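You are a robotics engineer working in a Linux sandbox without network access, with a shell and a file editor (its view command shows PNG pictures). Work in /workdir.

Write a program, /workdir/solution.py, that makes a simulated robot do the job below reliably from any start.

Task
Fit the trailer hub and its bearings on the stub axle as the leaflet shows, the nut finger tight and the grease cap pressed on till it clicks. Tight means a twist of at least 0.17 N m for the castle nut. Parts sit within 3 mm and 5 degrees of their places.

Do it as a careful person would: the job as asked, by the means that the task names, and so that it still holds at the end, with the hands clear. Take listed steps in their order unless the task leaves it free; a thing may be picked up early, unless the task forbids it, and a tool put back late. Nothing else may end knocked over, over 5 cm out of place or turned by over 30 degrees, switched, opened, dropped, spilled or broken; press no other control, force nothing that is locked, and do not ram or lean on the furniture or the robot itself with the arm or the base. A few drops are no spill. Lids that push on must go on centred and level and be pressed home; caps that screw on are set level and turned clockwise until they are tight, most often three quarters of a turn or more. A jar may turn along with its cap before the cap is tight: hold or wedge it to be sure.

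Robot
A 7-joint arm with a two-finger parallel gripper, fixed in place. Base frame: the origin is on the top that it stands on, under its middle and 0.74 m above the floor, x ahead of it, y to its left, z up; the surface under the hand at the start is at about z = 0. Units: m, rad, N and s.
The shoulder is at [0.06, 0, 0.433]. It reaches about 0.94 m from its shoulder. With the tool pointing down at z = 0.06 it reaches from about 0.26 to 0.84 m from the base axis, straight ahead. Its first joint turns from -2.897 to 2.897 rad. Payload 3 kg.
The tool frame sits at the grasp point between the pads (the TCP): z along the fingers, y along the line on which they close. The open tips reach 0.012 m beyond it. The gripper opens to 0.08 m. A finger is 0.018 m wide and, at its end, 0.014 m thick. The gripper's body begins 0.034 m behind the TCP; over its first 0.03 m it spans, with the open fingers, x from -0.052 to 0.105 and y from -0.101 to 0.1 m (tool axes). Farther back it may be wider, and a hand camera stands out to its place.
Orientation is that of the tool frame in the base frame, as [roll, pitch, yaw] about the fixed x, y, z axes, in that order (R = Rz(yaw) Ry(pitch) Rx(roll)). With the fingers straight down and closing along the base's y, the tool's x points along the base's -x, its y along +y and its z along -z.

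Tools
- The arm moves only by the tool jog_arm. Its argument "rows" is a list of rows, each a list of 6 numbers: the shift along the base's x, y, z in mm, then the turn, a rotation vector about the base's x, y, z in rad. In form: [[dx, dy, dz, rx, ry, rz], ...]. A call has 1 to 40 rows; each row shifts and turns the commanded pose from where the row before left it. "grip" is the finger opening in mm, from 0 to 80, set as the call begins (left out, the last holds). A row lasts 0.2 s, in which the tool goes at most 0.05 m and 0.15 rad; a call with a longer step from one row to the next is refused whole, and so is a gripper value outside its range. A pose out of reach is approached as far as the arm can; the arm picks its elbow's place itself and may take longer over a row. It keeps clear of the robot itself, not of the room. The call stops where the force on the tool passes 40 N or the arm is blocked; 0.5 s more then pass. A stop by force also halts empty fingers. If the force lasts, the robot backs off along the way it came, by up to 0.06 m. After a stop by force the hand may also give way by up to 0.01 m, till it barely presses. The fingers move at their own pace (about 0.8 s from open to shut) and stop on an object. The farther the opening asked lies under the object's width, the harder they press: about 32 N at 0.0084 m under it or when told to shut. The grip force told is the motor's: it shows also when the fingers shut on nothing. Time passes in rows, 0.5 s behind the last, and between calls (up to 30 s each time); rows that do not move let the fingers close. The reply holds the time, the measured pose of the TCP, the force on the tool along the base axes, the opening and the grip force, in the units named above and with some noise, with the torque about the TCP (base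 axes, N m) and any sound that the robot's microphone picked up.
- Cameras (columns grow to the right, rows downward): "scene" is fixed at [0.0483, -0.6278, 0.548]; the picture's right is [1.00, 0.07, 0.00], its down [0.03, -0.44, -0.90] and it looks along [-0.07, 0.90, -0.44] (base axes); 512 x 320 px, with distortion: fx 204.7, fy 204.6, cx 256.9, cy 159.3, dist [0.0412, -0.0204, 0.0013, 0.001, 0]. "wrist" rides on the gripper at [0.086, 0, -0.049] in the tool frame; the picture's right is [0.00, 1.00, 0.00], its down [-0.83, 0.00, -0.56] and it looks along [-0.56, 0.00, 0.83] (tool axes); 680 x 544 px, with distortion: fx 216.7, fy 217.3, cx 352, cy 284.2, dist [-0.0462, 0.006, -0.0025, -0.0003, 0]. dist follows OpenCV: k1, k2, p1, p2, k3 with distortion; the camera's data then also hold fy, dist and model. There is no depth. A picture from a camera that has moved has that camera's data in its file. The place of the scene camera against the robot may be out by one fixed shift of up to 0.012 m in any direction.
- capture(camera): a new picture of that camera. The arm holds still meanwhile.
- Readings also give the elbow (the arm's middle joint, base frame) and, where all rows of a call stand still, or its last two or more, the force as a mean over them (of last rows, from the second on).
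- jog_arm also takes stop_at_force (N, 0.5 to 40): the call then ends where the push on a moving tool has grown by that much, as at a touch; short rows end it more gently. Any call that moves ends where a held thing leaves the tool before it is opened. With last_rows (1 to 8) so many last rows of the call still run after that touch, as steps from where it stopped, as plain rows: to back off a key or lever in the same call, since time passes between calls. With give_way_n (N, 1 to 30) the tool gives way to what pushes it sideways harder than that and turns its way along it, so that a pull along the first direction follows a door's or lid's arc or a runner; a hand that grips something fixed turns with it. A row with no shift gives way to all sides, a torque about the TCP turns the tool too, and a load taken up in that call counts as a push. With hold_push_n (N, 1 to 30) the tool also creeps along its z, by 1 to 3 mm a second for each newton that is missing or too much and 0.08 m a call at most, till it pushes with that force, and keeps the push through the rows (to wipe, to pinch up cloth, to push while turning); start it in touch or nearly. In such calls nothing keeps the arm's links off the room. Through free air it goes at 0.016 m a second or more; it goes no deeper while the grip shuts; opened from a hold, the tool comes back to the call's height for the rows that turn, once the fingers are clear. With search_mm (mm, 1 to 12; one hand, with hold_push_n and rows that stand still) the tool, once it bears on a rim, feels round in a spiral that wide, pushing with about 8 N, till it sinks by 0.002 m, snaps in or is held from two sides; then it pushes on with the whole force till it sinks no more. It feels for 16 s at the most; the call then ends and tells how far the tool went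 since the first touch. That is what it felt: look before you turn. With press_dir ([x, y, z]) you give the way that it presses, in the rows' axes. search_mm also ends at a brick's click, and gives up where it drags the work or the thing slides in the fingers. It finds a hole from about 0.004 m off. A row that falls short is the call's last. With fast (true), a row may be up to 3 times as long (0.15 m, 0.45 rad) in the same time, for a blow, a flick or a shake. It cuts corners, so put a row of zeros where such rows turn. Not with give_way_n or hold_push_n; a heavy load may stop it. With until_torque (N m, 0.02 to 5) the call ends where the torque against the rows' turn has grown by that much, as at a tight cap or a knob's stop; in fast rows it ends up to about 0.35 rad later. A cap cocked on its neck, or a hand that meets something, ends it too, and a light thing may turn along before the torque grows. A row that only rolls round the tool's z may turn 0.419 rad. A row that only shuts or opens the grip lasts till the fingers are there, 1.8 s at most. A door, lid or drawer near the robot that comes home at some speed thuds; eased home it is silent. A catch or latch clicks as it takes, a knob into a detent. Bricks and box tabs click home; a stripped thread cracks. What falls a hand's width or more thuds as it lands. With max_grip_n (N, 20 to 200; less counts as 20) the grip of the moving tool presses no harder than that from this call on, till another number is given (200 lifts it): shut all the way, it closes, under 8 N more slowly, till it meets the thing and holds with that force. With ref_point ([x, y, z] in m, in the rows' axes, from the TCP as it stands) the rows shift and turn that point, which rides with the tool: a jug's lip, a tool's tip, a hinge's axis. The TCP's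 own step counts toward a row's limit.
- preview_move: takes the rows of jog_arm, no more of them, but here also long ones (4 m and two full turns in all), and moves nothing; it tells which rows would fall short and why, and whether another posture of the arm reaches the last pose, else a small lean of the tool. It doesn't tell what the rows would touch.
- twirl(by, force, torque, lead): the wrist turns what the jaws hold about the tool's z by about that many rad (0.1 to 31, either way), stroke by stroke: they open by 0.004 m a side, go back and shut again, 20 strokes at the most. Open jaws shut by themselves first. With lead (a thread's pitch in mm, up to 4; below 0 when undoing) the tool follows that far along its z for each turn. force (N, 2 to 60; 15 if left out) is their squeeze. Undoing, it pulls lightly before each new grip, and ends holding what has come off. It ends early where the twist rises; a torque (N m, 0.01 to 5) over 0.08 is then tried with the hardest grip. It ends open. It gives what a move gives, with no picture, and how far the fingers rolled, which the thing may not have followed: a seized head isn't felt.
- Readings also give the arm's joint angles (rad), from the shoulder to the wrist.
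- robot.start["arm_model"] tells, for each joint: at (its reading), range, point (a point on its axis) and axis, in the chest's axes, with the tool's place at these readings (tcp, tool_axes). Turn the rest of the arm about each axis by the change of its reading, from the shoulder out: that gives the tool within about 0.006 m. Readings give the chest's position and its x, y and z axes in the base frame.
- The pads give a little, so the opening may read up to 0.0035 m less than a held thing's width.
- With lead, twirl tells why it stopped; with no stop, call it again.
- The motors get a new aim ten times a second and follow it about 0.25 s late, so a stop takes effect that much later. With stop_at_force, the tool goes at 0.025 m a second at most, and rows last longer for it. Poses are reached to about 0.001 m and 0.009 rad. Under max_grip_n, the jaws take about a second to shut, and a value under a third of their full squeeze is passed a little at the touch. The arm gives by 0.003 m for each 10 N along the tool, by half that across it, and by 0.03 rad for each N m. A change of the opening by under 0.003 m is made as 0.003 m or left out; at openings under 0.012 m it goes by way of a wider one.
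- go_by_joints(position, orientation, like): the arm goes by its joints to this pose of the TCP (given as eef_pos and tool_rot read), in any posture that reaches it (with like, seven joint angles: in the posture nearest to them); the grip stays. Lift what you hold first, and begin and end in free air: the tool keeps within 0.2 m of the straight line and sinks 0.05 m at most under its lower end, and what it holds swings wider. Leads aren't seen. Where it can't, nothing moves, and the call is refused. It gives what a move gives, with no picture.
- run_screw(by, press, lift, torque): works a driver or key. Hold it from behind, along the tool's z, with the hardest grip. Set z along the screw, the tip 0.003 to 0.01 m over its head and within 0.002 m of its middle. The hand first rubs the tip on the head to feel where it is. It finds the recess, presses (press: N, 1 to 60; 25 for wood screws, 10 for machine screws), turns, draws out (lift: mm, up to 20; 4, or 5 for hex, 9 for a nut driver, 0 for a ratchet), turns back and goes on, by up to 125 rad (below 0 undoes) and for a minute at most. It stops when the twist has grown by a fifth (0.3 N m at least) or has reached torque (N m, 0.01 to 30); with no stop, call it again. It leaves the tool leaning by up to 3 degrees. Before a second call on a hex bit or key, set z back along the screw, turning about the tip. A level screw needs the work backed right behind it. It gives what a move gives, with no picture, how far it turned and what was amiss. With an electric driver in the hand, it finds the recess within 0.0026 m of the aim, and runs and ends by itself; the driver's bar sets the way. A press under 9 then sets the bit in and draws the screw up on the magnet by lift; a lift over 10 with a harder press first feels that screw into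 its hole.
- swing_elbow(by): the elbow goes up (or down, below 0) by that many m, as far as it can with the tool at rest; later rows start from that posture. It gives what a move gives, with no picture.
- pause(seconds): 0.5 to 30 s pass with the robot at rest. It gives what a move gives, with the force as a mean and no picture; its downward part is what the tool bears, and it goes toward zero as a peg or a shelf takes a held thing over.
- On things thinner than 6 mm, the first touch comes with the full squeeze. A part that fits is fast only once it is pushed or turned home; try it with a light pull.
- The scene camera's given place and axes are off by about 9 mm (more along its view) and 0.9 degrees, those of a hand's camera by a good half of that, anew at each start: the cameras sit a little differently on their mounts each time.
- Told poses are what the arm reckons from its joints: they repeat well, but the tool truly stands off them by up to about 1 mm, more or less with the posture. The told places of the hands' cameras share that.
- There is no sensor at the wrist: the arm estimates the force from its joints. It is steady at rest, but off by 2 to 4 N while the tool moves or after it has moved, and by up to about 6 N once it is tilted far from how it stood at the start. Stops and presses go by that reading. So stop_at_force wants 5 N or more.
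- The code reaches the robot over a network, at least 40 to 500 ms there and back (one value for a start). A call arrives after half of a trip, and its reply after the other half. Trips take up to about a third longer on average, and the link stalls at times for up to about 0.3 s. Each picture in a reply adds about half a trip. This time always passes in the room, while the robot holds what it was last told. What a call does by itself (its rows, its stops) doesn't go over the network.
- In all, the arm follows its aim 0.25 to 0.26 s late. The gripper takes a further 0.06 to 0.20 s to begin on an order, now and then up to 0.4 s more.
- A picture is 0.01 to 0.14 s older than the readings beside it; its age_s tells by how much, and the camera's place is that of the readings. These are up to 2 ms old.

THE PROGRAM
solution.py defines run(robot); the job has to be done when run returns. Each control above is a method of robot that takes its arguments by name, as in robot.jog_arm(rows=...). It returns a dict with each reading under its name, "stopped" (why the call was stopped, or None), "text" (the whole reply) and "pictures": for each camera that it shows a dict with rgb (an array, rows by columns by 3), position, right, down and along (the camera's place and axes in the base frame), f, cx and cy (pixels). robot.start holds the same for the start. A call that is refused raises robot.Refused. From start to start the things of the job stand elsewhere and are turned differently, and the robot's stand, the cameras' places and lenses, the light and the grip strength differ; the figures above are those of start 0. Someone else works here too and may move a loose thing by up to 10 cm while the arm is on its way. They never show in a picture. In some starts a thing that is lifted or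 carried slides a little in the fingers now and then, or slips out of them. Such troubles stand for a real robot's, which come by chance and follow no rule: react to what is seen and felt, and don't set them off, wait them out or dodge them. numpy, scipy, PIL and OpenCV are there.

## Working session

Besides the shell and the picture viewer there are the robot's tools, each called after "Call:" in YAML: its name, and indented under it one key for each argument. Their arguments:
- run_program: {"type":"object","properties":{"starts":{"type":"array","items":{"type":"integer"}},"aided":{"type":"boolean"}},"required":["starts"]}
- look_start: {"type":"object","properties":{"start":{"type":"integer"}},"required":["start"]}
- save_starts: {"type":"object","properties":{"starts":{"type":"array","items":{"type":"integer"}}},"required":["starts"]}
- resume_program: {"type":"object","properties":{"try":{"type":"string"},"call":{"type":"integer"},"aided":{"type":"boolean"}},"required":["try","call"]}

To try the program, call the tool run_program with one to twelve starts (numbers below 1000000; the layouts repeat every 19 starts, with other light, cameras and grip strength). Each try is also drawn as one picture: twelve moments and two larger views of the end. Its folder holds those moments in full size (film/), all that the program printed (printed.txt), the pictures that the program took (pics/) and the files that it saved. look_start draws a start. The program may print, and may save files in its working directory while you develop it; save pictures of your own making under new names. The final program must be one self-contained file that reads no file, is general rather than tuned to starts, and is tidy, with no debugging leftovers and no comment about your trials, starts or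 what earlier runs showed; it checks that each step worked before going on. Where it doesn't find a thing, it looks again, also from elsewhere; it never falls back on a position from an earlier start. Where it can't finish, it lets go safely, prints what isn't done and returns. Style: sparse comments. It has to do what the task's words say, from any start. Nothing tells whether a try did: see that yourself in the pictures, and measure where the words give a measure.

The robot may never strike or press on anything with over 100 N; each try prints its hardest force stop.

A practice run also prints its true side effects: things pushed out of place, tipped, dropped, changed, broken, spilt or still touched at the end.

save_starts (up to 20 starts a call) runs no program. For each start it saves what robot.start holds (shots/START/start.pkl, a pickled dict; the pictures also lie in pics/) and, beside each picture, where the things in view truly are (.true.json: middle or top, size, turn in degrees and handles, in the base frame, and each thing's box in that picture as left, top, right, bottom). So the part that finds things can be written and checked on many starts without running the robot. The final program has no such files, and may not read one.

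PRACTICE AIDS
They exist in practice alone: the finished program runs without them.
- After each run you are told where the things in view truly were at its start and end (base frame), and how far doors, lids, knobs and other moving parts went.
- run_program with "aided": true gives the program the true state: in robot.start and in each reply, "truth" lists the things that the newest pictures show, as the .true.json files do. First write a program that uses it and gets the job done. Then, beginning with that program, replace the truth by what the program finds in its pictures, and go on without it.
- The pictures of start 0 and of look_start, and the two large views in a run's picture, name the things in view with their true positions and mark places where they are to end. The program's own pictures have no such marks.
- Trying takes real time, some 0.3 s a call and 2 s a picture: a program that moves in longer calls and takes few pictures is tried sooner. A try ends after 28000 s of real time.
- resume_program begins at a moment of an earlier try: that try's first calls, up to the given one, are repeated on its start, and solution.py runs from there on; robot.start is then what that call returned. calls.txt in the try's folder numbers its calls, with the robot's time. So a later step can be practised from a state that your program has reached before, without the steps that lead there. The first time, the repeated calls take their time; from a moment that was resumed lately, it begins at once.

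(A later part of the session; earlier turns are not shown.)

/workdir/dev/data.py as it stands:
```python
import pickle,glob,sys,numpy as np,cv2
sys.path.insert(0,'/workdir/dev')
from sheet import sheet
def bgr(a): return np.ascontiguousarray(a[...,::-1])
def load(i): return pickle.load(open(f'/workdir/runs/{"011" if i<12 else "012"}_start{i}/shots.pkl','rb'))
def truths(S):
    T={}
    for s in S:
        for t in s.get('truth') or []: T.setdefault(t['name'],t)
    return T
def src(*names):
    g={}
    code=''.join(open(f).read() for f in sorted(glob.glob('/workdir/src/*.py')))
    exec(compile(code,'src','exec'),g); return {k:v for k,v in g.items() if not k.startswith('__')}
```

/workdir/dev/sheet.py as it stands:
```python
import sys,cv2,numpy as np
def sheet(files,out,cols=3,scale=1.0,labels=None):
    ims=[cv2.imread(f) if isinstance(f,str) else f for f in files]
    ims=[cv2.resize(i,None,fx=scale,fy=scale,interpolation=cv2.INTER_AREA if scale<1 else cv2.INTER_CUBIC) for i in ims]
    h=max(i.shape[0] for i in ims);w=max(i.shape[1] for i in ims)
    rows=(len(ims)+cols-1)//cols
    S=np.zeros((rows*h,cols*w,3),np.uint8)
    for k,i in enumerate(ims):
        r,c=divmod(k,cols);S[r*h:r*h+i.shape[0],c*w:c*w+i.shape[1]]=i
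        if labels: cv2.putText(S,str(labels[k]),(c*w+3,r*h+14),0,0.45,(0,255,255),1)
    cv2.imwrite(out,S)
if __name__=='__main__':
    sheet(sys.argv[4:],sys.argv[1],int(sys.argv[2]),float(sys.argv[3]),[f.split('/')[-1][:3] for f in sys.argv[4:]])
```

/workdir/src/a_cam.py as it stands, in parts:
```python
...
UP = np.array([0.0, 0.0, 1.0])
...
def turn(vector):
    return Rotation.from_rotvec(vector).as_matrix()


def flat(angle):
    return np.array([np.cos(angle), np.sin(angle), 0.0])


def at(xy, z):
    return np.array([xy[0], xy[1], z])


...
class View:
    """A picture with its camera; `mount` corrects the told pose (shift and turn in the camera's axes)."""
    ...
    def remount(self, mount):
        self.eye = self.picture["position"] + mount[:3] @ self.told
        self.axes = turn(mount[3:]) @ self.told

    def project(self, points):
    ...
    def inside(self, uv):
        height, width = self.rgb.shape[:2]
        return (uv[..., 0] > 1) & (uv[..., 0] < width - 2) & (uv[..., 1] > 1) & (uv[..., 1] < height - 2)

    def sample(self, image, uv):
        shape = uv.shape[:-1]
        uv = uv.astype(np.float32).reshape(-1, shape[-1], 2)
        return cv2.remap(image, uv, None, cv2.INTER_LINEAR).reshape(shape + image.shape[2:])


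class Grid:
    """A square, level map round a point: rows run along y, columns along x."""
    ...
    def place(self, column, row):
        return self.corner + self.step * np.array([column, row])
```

View /workdir/dev/a.png

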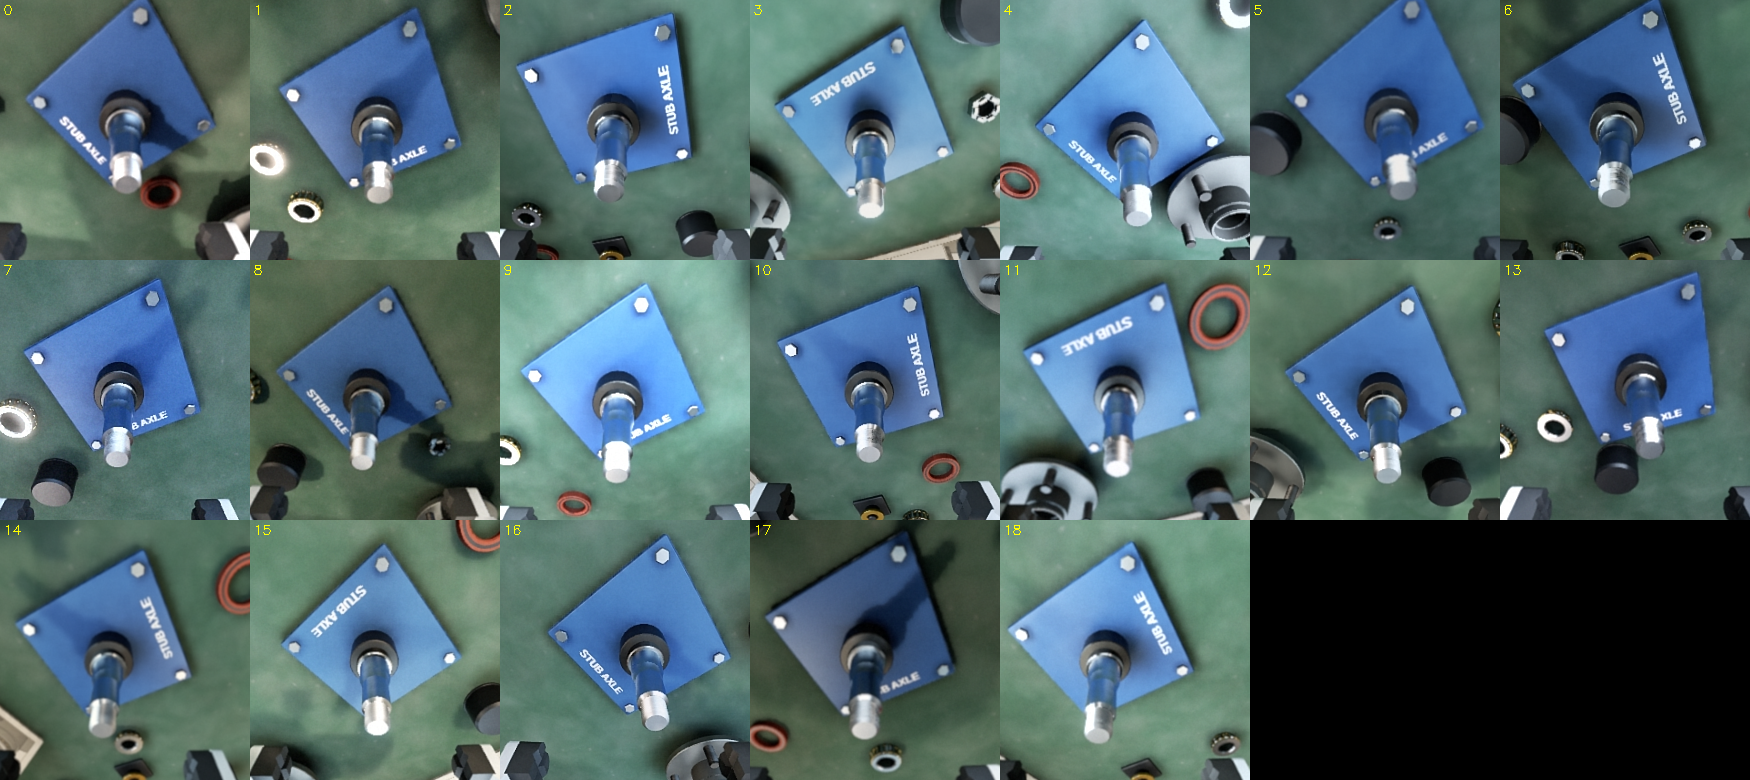

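```bash
cd /workdir && cat > src/b1_axle.py <<'E'


PLATE_HALF, PLATE_TOP = 0.065, 0.012
AXLE_TOP = 0.114


def find_plate(view):
    """Middle and turn of the axle's blue base plate, or None."""
    grid = Grid([0.3, 0.0], 0.9, 0.003)
    uv = view.project(grid.points(PLATE_TOP))
    red, green, blue = np.moveaxis(view.sample(view.rgb, uv).astype(np.float32) + 8, -1, 0)
    best = None
    for limit in (0.1, 0.2, 0.32):
        mask = (np.log(blue / green) > 0.6 * limit) & (np.log(blue / red) > 0.15 + limit) & view.inside(uv)
        mask = cv2.morphologyEx(mask.astype(np.uint8), cv2.MORPH_OPEN, np.ones((2, 2)))
        for outline in cv2.findContours(mask, cv2.RETR_EXTERNAL, cv2.CHAIN_APPROX_SIMPLE)[0]:
            (column, row), sides, degrees = cv2.minAreaRect(outline)
            misfit = np.abs(np.array(sides) * grid.step - 2 * PLATE_HALF).max()
            if misfit > 0.025 or cv2.contourArea(cv2.convexHull(outline)) < 0.8 * sides[0] * sides[1]:
                continue
            angles = np.linspace(0, 2 * np.pi, 40)
            ring = np.rint(np.array([[row], [column]]) + 0.11 / grid.step * np.array([np.sin(angles), np.cos(angles)]))
            ring = tuple(np.clip(ring, 0, grid.size - 1).astype(int))
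            if np.mean(green[ring] > 1.1 * red[ring]) > 0.4 and (best is None or misfit < best[0]):
                best = misfit, np.r_[grid.place(column, row), np.radians(degrees)]
    return best and best[1]


def nearest_edges(view, image, points, outward, reach, signed=False):
    """Where the picture's strongest edge lies beside each point of an outline."""
    uv = view.project(points)
    along = view.project(points + 1e-4 * outward) - uv
    normal = along[:, ::-1] * [1, -1] / np.linalg.norm(along, axis=1, keepdims=True)
    offsets = np.arange(-reach - 1, reach + 1.01, 0.5)
    profile = view.sample(image, uv[:, None] + offsets[:, None] * normal[:, None])
    slope = profile[:, 2:] - profile[:, :-2]
    slope = slope if signed else np.linalg.norm(slope, axis=-1)
    peak = slope[:, 1:-1].argmax(1) + 1
    before, top, after = (slope[np.arange(len(uv)), peak + k] for k in (-1, 0, 1))
    shift = offsets[peak + 1] + 0.25 * (before - after) / np.minimum(before - 2 * top + after, -1e-6)
    found = view.inside(uv) & (top >= np.maximum(before, after)) & (top > 0.3 * np.median(top))
    return uv + shift[:, None] * normal, normal, found


def plate_outline(plate, eye):
    """Points of the plate's top edges that stand against the bench, in the plate's frame, and their tangents."""
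    points, tangents = [], []
    for side in np.arange(4) * np.pi / 2:
        if (eye - at(plate, 0)) @ flat(side + plate[2]) < PLATE_HALF - 0.003:
            tangent = flat(side + np.pi / 2)
            points += [PLATE_HALF * flat(side) + s * tangent + PLATE_TOP * UP for s in np.linspace(-0.055, 0.055, 24)]
            tangents += [tangent] * 24
    return np.array(points), np.array(tangents)


def axle_outline(plate, eye):
    """Points of the axle's silhouette, in the plate's frame, and their tangents."""
    offset = eye[:2] - plate[:2]
    facing = np.arctan2(offset[1], offset[0]) - plate[2]
    points, tangents = [], []
    for radius, z, middle, half in AXLE_ARCS:
        for angle in facing + middle + np.linspace(-half, half, 16):
            points.append(radius * flat(angle) + z * UP)
            tangents.append(flat(angle + np.pi / 2))
    for radius, low, high in AXLE_SIDES:
        for side in (-1, 1):
            angle = facing + side * np.arccos(radius / np.linalg.norm(offset))
            points += [radius * flat(angle) + z * UP for z in np.linspace(low, high, 6)]
            tangents += [UP] * 6
    return np.array(points), np.array(tangents)


AXLE_ARCS = [(0.022, PLATE_TOP, 0, 1.2), (0.0078, AXLE_TOP - 0.0012, np.pi, 1.3)]
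AXLE_SIDES = [(0.022, 0.015, 0.031), (0.0095, 0.075, 0.096)]


def calibrate(views, plate, mount):
    """Fits the plate's pose and the hand camera's mounting error to the outlines in all views."""
    state = np.r_[plate, mount]
    colours = [cv2.GaussianBlur(view.rgb.astype(np.float32), (0, 0), 0.7) for view in views]

    def placed(points, state):
        return points @ turn(state[2] * UP).T + at(state, 0)

    def misses(state):
        found = [state[3:6] / 0.004 * 0.3, state[6:] / 0.008 * 0.3]
        for view, points, targets, normals in marks:
            view.remount(state[3:])
            found.append(((view.project(placed(points, state)) - targets) * normals).sum(1))
        return np.concatenate(found)

    for reach in (14, 7, 3, 2, 1.5):
        marks = []
        for view, colour in zip(views, colours):
            view.remount(state[3:])
            outlines = [(plate_outline, colour[..., 2] - colour[..., 1], True)] + [(axle_outline, colour, False)] * (reach < 4)
            for outline, image, signed in outlines:
                points, tangents = outline(state, view.eye)
                tangents = tangents @ turn(state[2] * UP).T
                targets, normals, found = nearest_edges(view, image, placed(points, state), tangents, reach, signed)
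                marks.append((view, points[found], targets[found], normals[found]))
        state = least_squares(misses, state, loss="cauchy", f_scale=reach / 4, x_scale=0.001).x
    return state[:3], state[3:], np.median(np.abs(misses(state)))
E
cat > dev/t_cal.py <<'E'
import sys,time; sys.path.insert(0,'dev')
from data import *
G=src(); globals().update(G)
out={}
for i in range(19):
    S=load(i); V=[View(s) for s in S]
    t=time.time(); P=[find_plate(v) for v in V[:4]+V[8:]]; t1=time.time()-t
    p=[q for q in P if q is not None][0]
    t=time.time(); plate,mount,err=calibrate(V[:8],p,np.zeros(6)); t2=time.time()-t
    out[i]=(plate,mount)
    print(i,''.join('x' if q is not None and np.linalg.norm(q[:2]-plate[:2])<.03 else '-' if q is None else 'F' for q in P),plate.round(4),(mount*1000).round(1),round(err,2),round(t1,1),round(t2,1))
pickle.dump(out,open('dev/cal.pkl','wb'))
print(np.mean([m for p,m in out.values()],0)*1000)
E
python3 dev/t_cal.py
```

```text
0 xxxx-x [0.4477 0.1161 0.7645] [  7.1   6.3  -3.2  10.4  10.4 -16.1] 0.24 0.3 0.3
1 xxxxxx [0.5191 0.1871 0.7814] [ 0.3  2.4 -4.2  7.8  6.7  1.5] 0.24 0.2 0.3
2 xxxxxx [0.5191 0.258  0.7885] [-1.7  5.5  0.5  3.  -1.6 -0.7] 0.2 0.2 0.3
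3 xxxxxx [ 0.3498 -0.1848  0.018 ] [ -1.8   5.5  -1.9   3.  -11.7  10.6] 0.18 0.2 0.3
4 xxxxx- [ 0.3497 -0.1856  1.5606] [-3.7 -3.1 -0.  10.3  8.4 -4.2] 0.24 0.2 0.3
5 xxxxxx [0.4147 0.0815 0.8408] [-10.6   2.7   4.1  10.5 -33.2  45.4] 0.26 0.2 0.4
6 xxxxx- [0.2352 0.3498 1.5761] [ -3.6   3.2   6.7   9.8 -10.5   1.4] 0.22 0.3 0.3
7 xxxxxx [0.3154 0.4497 1.5799] [  3.1  -2.2 -10.6   1.9 -10.5   9. ] 0.2 0.2 0.3
8 xxxxxx [0.4841 0.1519 0.7936] [  4.1   2.1 -14.4  -0.2   2.1  18.3] 0.24 0.2 0.3
9 -xxxx- [0.234  0.35   1.5686] [  0.4  -4.1  -1.9   6.1  -2.2 -12.2] 0.38 0.2 0.3
10 xxxxxx [0.4497 0.1871 0.766 ] [  0.1   5.5 -11.7   0.8  -1.  -21. ] 0.19 0.2 0.3
11 xxxxxx [0.2348 0.3506 1.58  ] [ 0.4 -3.5 -3.7 11.7 -9.  -0.8] 0.27 0.2 0.3
12 xxxxxx [0.5192 0.1876 0.7872] [-3.6  0.7 -0.7  5.4  3.6  0.3] 0.25 0.2 0.3
13 xxxxxx [0.1853 0.4993 1.5776] [-8.   5.4 -1.4  4.  -4.8  2.1] 0.24 0.2 0.3
14 xxxxxx [ 0.2355  0.3499 -0.0168] [ 11.    2.5  -5.6   9.4   4.2 -12. ] 0.25 0.1 0.3
15 xxxxxx [ 0.2994 -0.2351  1.5332] [  1.4   4.6  -7.9   7.4   1.9 -33.3] 0.24 0.2 0.3
16 xxxxxx [0.4493 0.117  0.7996] [-6.   6.9 -1.9 13.7 -2.8 12. ] 0.2 0.2 0.3
17 xxxx-x [0.5204 0.1871 0.8009] [ 2.2 -0.6  4.5  1.4 -9.5  3.3] 0.25 0.2 0.3
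18 xxxxxx [ 0.4498 -0.2345  1.57  ] [  2.8   0.1   0.7  14.7 -12.9  -5.4] 0.22 0.2 0.3
[-0.32576822  2.09982249 -2.76446143  6.8984176  -3.8059799  -0.10076348]
```

```bash
cd /workdir && cat > dev/t_cal2.py <<'E'
import sys,time; sys.path.insert(0,'dev')
from data import *
G=src(); globals().update(G)
C=pickle.load(open('dev/cal.pkl','rb'))
acc={}
ims=[]
for i in range(19):
    S=load(i); plate,mount=C[i]
    for k,s in enumerate(S[:8]):
        v=View(s,mount); col=cv2.GaussianBlur(v.rgb.astype(np.float32),(0,0),0.7); Rz=turn(plate[2]*UP)
        for nm,ol,img,sg in (('plate',plate_outline,col[...,2]-col[...,1],True),('axle',axle_outline,col,False)):
            P,T=ol(plate,v.eye); P=P@Rz.T+at(plate,0)
            tg,n,f=nearest_edges(v,img,P,T@Rz.T,3,sg); r=((tg-v.project(P))*n).sum(1); r[~f]=np.nan
            groups={'plate':r} if nm=='plate' else dict(base=r[:16],top=r[16:32],topmid=r[21:27],cL=r[32:38],cR=r[38:44],jL=r[44:50],jR=r[50:56])
            for g,x in groups.items(): acc.setdefault((g,k>=4),[]).append(np.nanmedian(x))
        if k==5 and i in (1,2,12,17):
            z=5; c=v.project(at(plate,0.06)[None])[0]; o=(c-[35,60]).astype(int)
            im=cv2.resize(bgr(v.rgb)[o[1]:o[1]+125,o[0]:o[0]+70],None,fx=z,fy=z,interpolation=cv2.INTER_CUBIC)
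            for q in v.project(P): cv2.circle(im,tuple(np.rint((q-o+.5)*z-.5).astype(int)),1,(0,0,255),-1)
            for r_,z_ in ((0.022,0.034),(0.0155,0.044),(0.0065,0.114)):
                for q in v.project(np.array([at(plate,z_)+r_*flat(a) for a in np.arange(0,6.28,0.25)])): cv2.circle(im,tuple(np.rint((q-o+.5)*z-.5).astype(int)),1,(0,255,0),-1)
            ims.append(im)
for k,x in sorted(acc.items()): print(k,np.nanmedian(x).round(2),np.nanstd(x).round(2))
sheet(ims,'dev/a.png',4)
E
python3 dev/t_cal2.py 2>/dev/null
```

```text
('base', False) 0.28 0.43
('base', True) 0.28 0.26
('cL', False) 0.05 0.63
('cL', True) -0.23 0.72
('cR', False) -0.18 0.72
('cR', True) 0.13 0.78
('jL', False) -0.68 1.18
('jL', True) 0.22 0.44
('jR', False) 0.86 1.13
('jR', True) -0.42 0.84
('plate', False) -0.02 0.11
('plate', True) 0.04 0.11
('top', False) 0.31 0.41
('top', True) -1.43 0.48
('topmid', False) 0.08 0.6
('topmid', True) -2.24 0.53
```

View /workdir/dev/a.png

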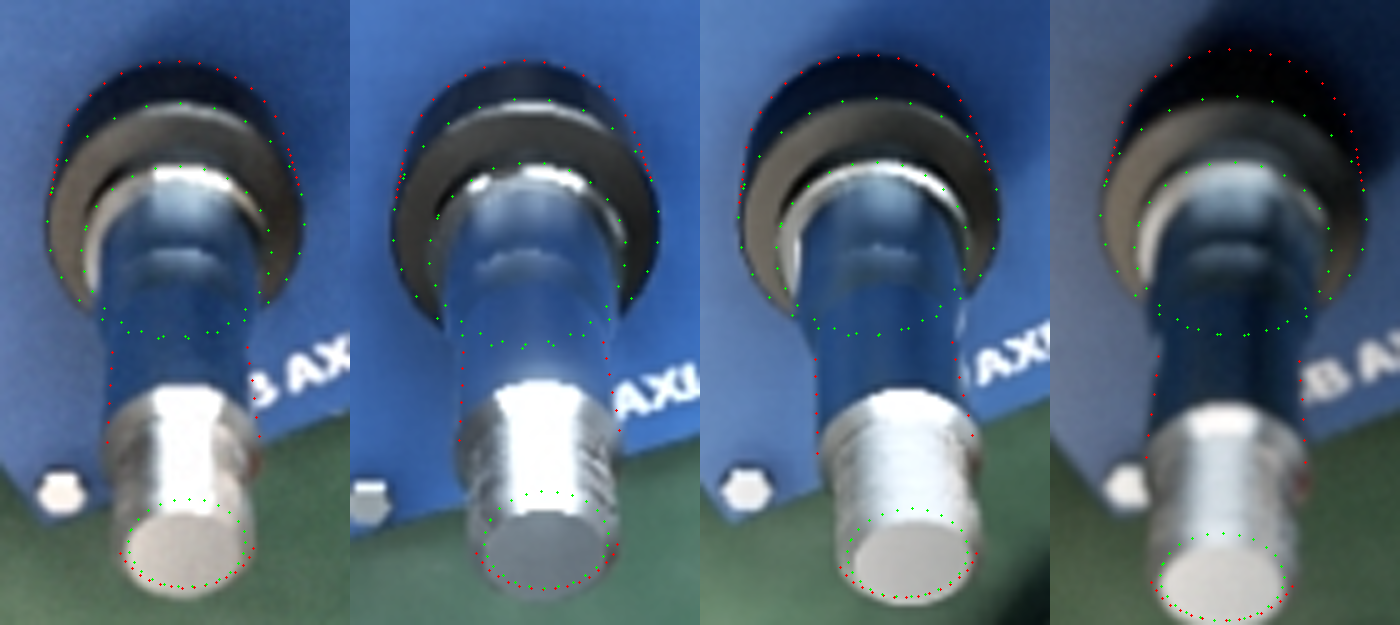

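```bash
cd /workdir && sed -i 's/^PLATE_HALF, PLATE_TOP = 0.065, 0.012/PLATE_HALF, PLATE_TOP = 0.065, 0.010/; s/^AXLE_ARCS = .*/AXLE_ARCS = [(0.022, PLATE_TOP, 0, 1.2), (0.0066, AXLE_TOP, np.pi, 1.0)]/' src/b1_axle.py && python3 dev/t_cal.py | cut -c1-110 && python3 dev/t_cal2.py 2>/dev/null
```

```text
0 xxxx-- [0.4477 0.1161 0.7565] [  8.    6.2  -1.5   7.4  15.6 -21.9] 0.21 0.2 0.3
1 xxxxxx [0.5191 0.1871 0.7795] [ 0.9  2.  -2.4  5.3  9.2  0.5] 0.23 0.3 0.3
2 xxxxxx [0.5191 0.258  0.7891] [-1.5  4.6  2.2  2.2 -1.4  0.4] 0.18 0.3 0.3
3 xxxxxx [ 0.3497 -0.1848  0.0126] [-1.1  4.6 -0.2  2.3 -7.9  6.7] 0.18 0.3 0.3
4 xxxxx- [ 0.3497 -0.1854 -0.0386] [ -1.   -3.9   1.6   9.   24.9 -26.9] 0.25 0.3 0.3
5 xxxxxx [0.4146 0.0815 0.8352] [-10.1   1.9   5.8   9.3 -29.8  41.1] 0.25 0.2 0.3
6 xxxxx- [0.2352 0.3498 0.0056] [-3.3  2.   8.4  9.9 -9.6  2.1] 0.19 0.2 0.3
7 xxxxxx [0.3153 0.4496 1.5987] [  1.5  -3.2  -8.8   1.2 -20.6  24.7] 0.18 0.2 0.3
8 xxxxxx [0.4841 0.1519 0.7845] [  5.2   1.5 -12.6  -2.1   7.8  11.4] 0.21 0.2 0.2
9 -xxxx- [0.2341 0.3501 1.5445] [  2.7  -3.5  -0.3   0.3  11.9 -31.4] 0.28 0.2 0.3
10 xxxxxx [0.4498 0.1871 0.7668] [ -0.    4.6 -10.    0.2  -1.5 -20.5] 0.17 0.2 0.3
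11 xxxxxx [0.2348 0.3506 1.5802] [ 0.5 -3.7 -1.8  8.7 -8.7 -0.1] 0.23 0.2 0.3
12 xxxxxx [0.5191 0.1875 0.7883] [-3.6  0.4  1.1  2.6  3.2  1.3] 0.22 0.2 0.3
13 xxxxxx [0.1853 0.4992 1.5745] [-7.6  4.9  0.2  1.8 -2.4 -0.3] 0.24 0.2 0.3
14 xxxxxx [0.2355 0.3499 1.5532] [ 11.1   1.9  -3.9   8.    4.9 -12.7] 0.23 0.2 0.3
15 xxxxxx [ 0.2995 -0.2351  1.5313] [  1.5   3.3  -6.2   8.2   2.8 -35. ] 0.22 0.2 0.3
16 xxxxxx [0.4493 0.117  0.801 ] [-6.3  5.9 -0.2 13.2 -4.1 13.2] 0.2 0.2 0.3
17 xxxx-x [0.5204 0.187  0.7966] [ 2.8 -1.1  6.3 -1.  -6.5  0.2] 0.25 0.3 0.3
18 xxxxxx [ 0.4498 -0.2345  1.568 ] [  3.   -0.5   2.4  13.1 -11.7  -7. ] 0.22 0.2 0.3
[ 0.13986484  1.46921686 -1.05604396  5.23450063 -1.26820419 -2.86660249]
('base', False) 0.25 0.41
('base', True) 0.39 0.27
('cL', False) 0.08 0.61
('cL', True) -0.23 0.71
('cR', False) -0.2 0.73
('cR', True) 0.03 0.82
('jL', False) -0.89 1.13
('jL', True) 0.27 0.51
('jR', False) 0.72 1.15
('jR', True) -0.34 0.8
('plate', False) -0.0 0.12
('plate', True) 0.01 0.1
('top', False) 0.23 0.55
('top', True) -0.05 0.28
('topmid', False) 0.16 0.71
('topmid', True) -0.04 0.29
```

```bash
cd /workdir
cat > dev/t_v.py <<'E'
import sys,time; sys.path.insert(0,'dev')
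from data import *
G=src(); globals().update(G)
C=pickle.load(open('dev/cal.pkl','rb'))
names=['hub oil seal','large taper bearing','small taper bearing','thrust washer','castle nut','grease cap']
ims=[]
for nm in names:
  for i in range(19):
    S=load(i); T=truths(S); V=[View(s,C[i][1]) for s in S[:4]]
    c=np.array(T[nm]['centre']); c[2]=T[nm]['foot_top_z'][1]
    def q(v):
        uv=v.project(c[None])[0]; return -np.linalg.norm(uv-[352,230])
    v=max(V,key=q); g=Grid(c,0.045,0.001)
    ims.append(bgr(v.sample(v.rgb,v.project(g.points(c[2])))))
sheet(ims,'dev/a.png',19,1.1)
ims=[]
for i in (3,5,9,17):
    S=load(i); v=View(S[1],C[i][1]); g=Grid(C[i][0],0.45,0.002); ims.append(bgr(v.sample(v.rgb,v.project(g.points(0)))))
sheet(ims,'dev/b.png',4,1)
E
python3 dev/t_v.py
```

```text
(no output)
```

View /workdir/dev/a.png

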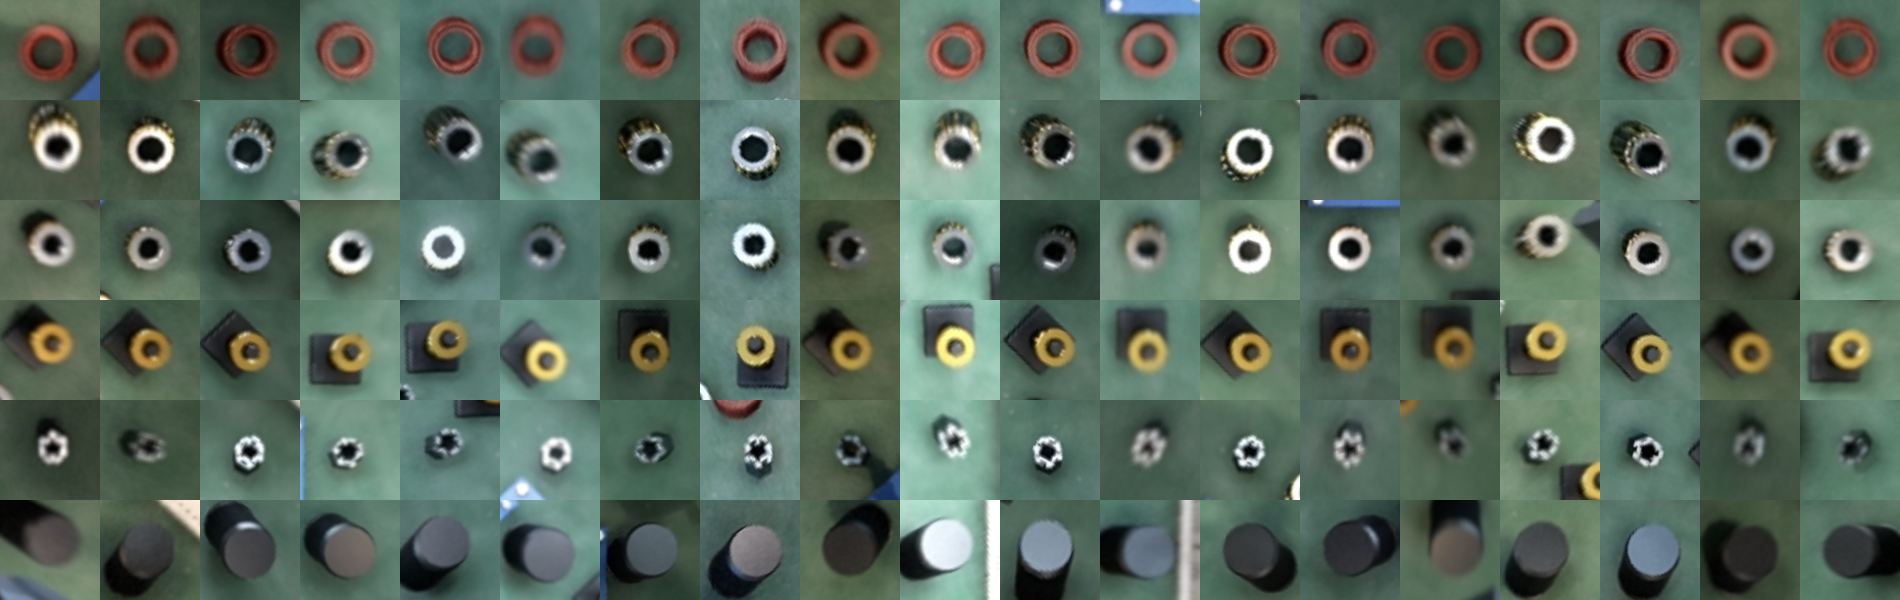

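View /workdir/dev/b.png

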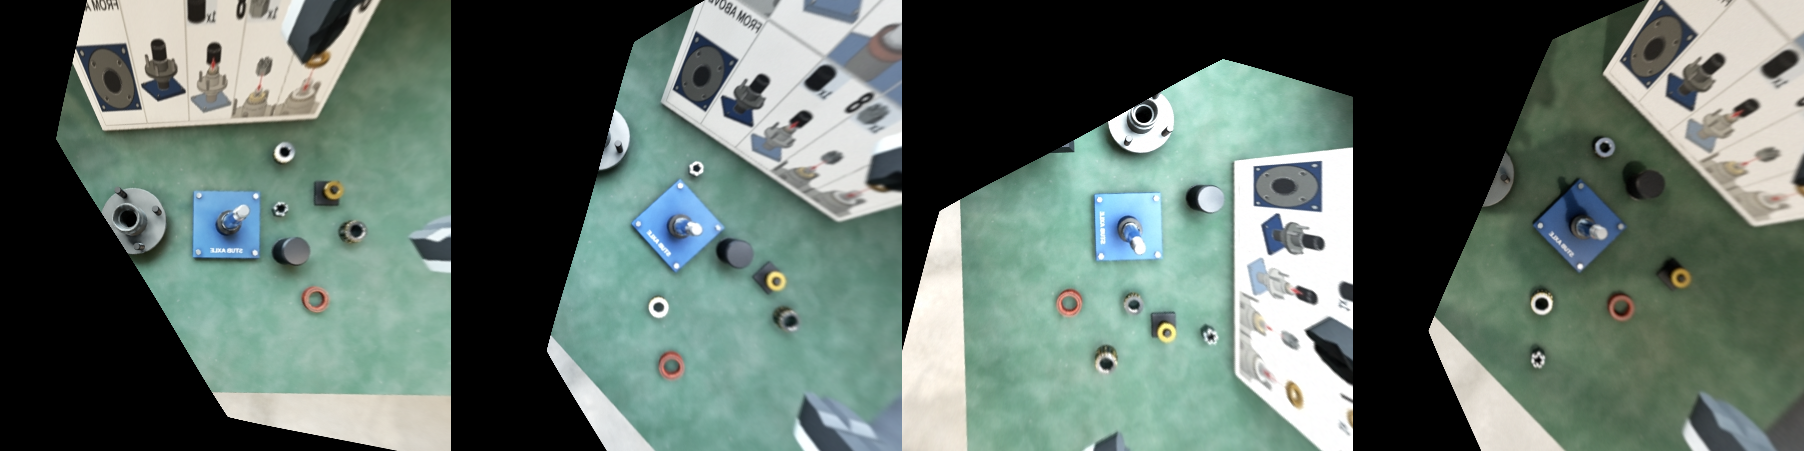

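```bash
cd /workdir && cat > src/b2_bench.py <<'E'


def bench_likeness(rgb):
    """Per pixel, from 0 to 1: how much it has the green of the bench top."""
    red, green, blue = np.moveaxis(np.log(cv2.GaussianBlur(rgb.astype(np.float32), (0, 0), 0.8) + 5), -1, 0)
    tint = green - (red + blue) / 2
    sure = (green - red > 0.08) & (green - blue > -0.03) & (tint > 0.08)
    if sure.mean() < 0.01:
        return np.zeros(rgb.shape[:2], np.float32)
    likeness = np.minimum.reduce([(tint / np.median(tint[sure]) - 0.25) / 0.4,
                                  ((green - red) / np.median((green - red)[sure]) - 0.05) / 0.35,
                                  (green - blue - np.median((green - blue)[sure]) + 0.4) / 0.15])
    return np.clip(likeness, 0, 1).astype(np.float32)
E
cat > dev/t_v.py <<'E'
import sys,time; sys.path.insert(0,'dev')
from data import *
G=src(); globals().update(G)
C=pickle.load(open('dev/cal.pkl','rb'))
ims=[]
for i in (3,5,7,8,9,13,14,17):
    S=load(i); g=Grid(C[i][0],0.5,0.0025); M=np.zeros((g.size,g.size),np.float32)
    for s in S[:4]:
        v=View(s,C[i][1]); L=bench_likeness(v.rgb); M=np.maximum(M,v.sample(L,v.project(g.points(0))))
    ims.append(cv2.cvtColor((M*255).astype(np.uint8),cv2.COLOR_GRAY2BGR))
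for i in (5,8,9,17):
    ims.append(cv2.cvtColor((bench_likeness(load(i)[5]['rgb'])*255).astype(np.uint8),cv2.COLOR_GRAY2BGR)[60:460,150:550])
sheet(ims,'dev/b.png',4,1)
E
python3 dev/t_v.py
```

```text
(no output)
```

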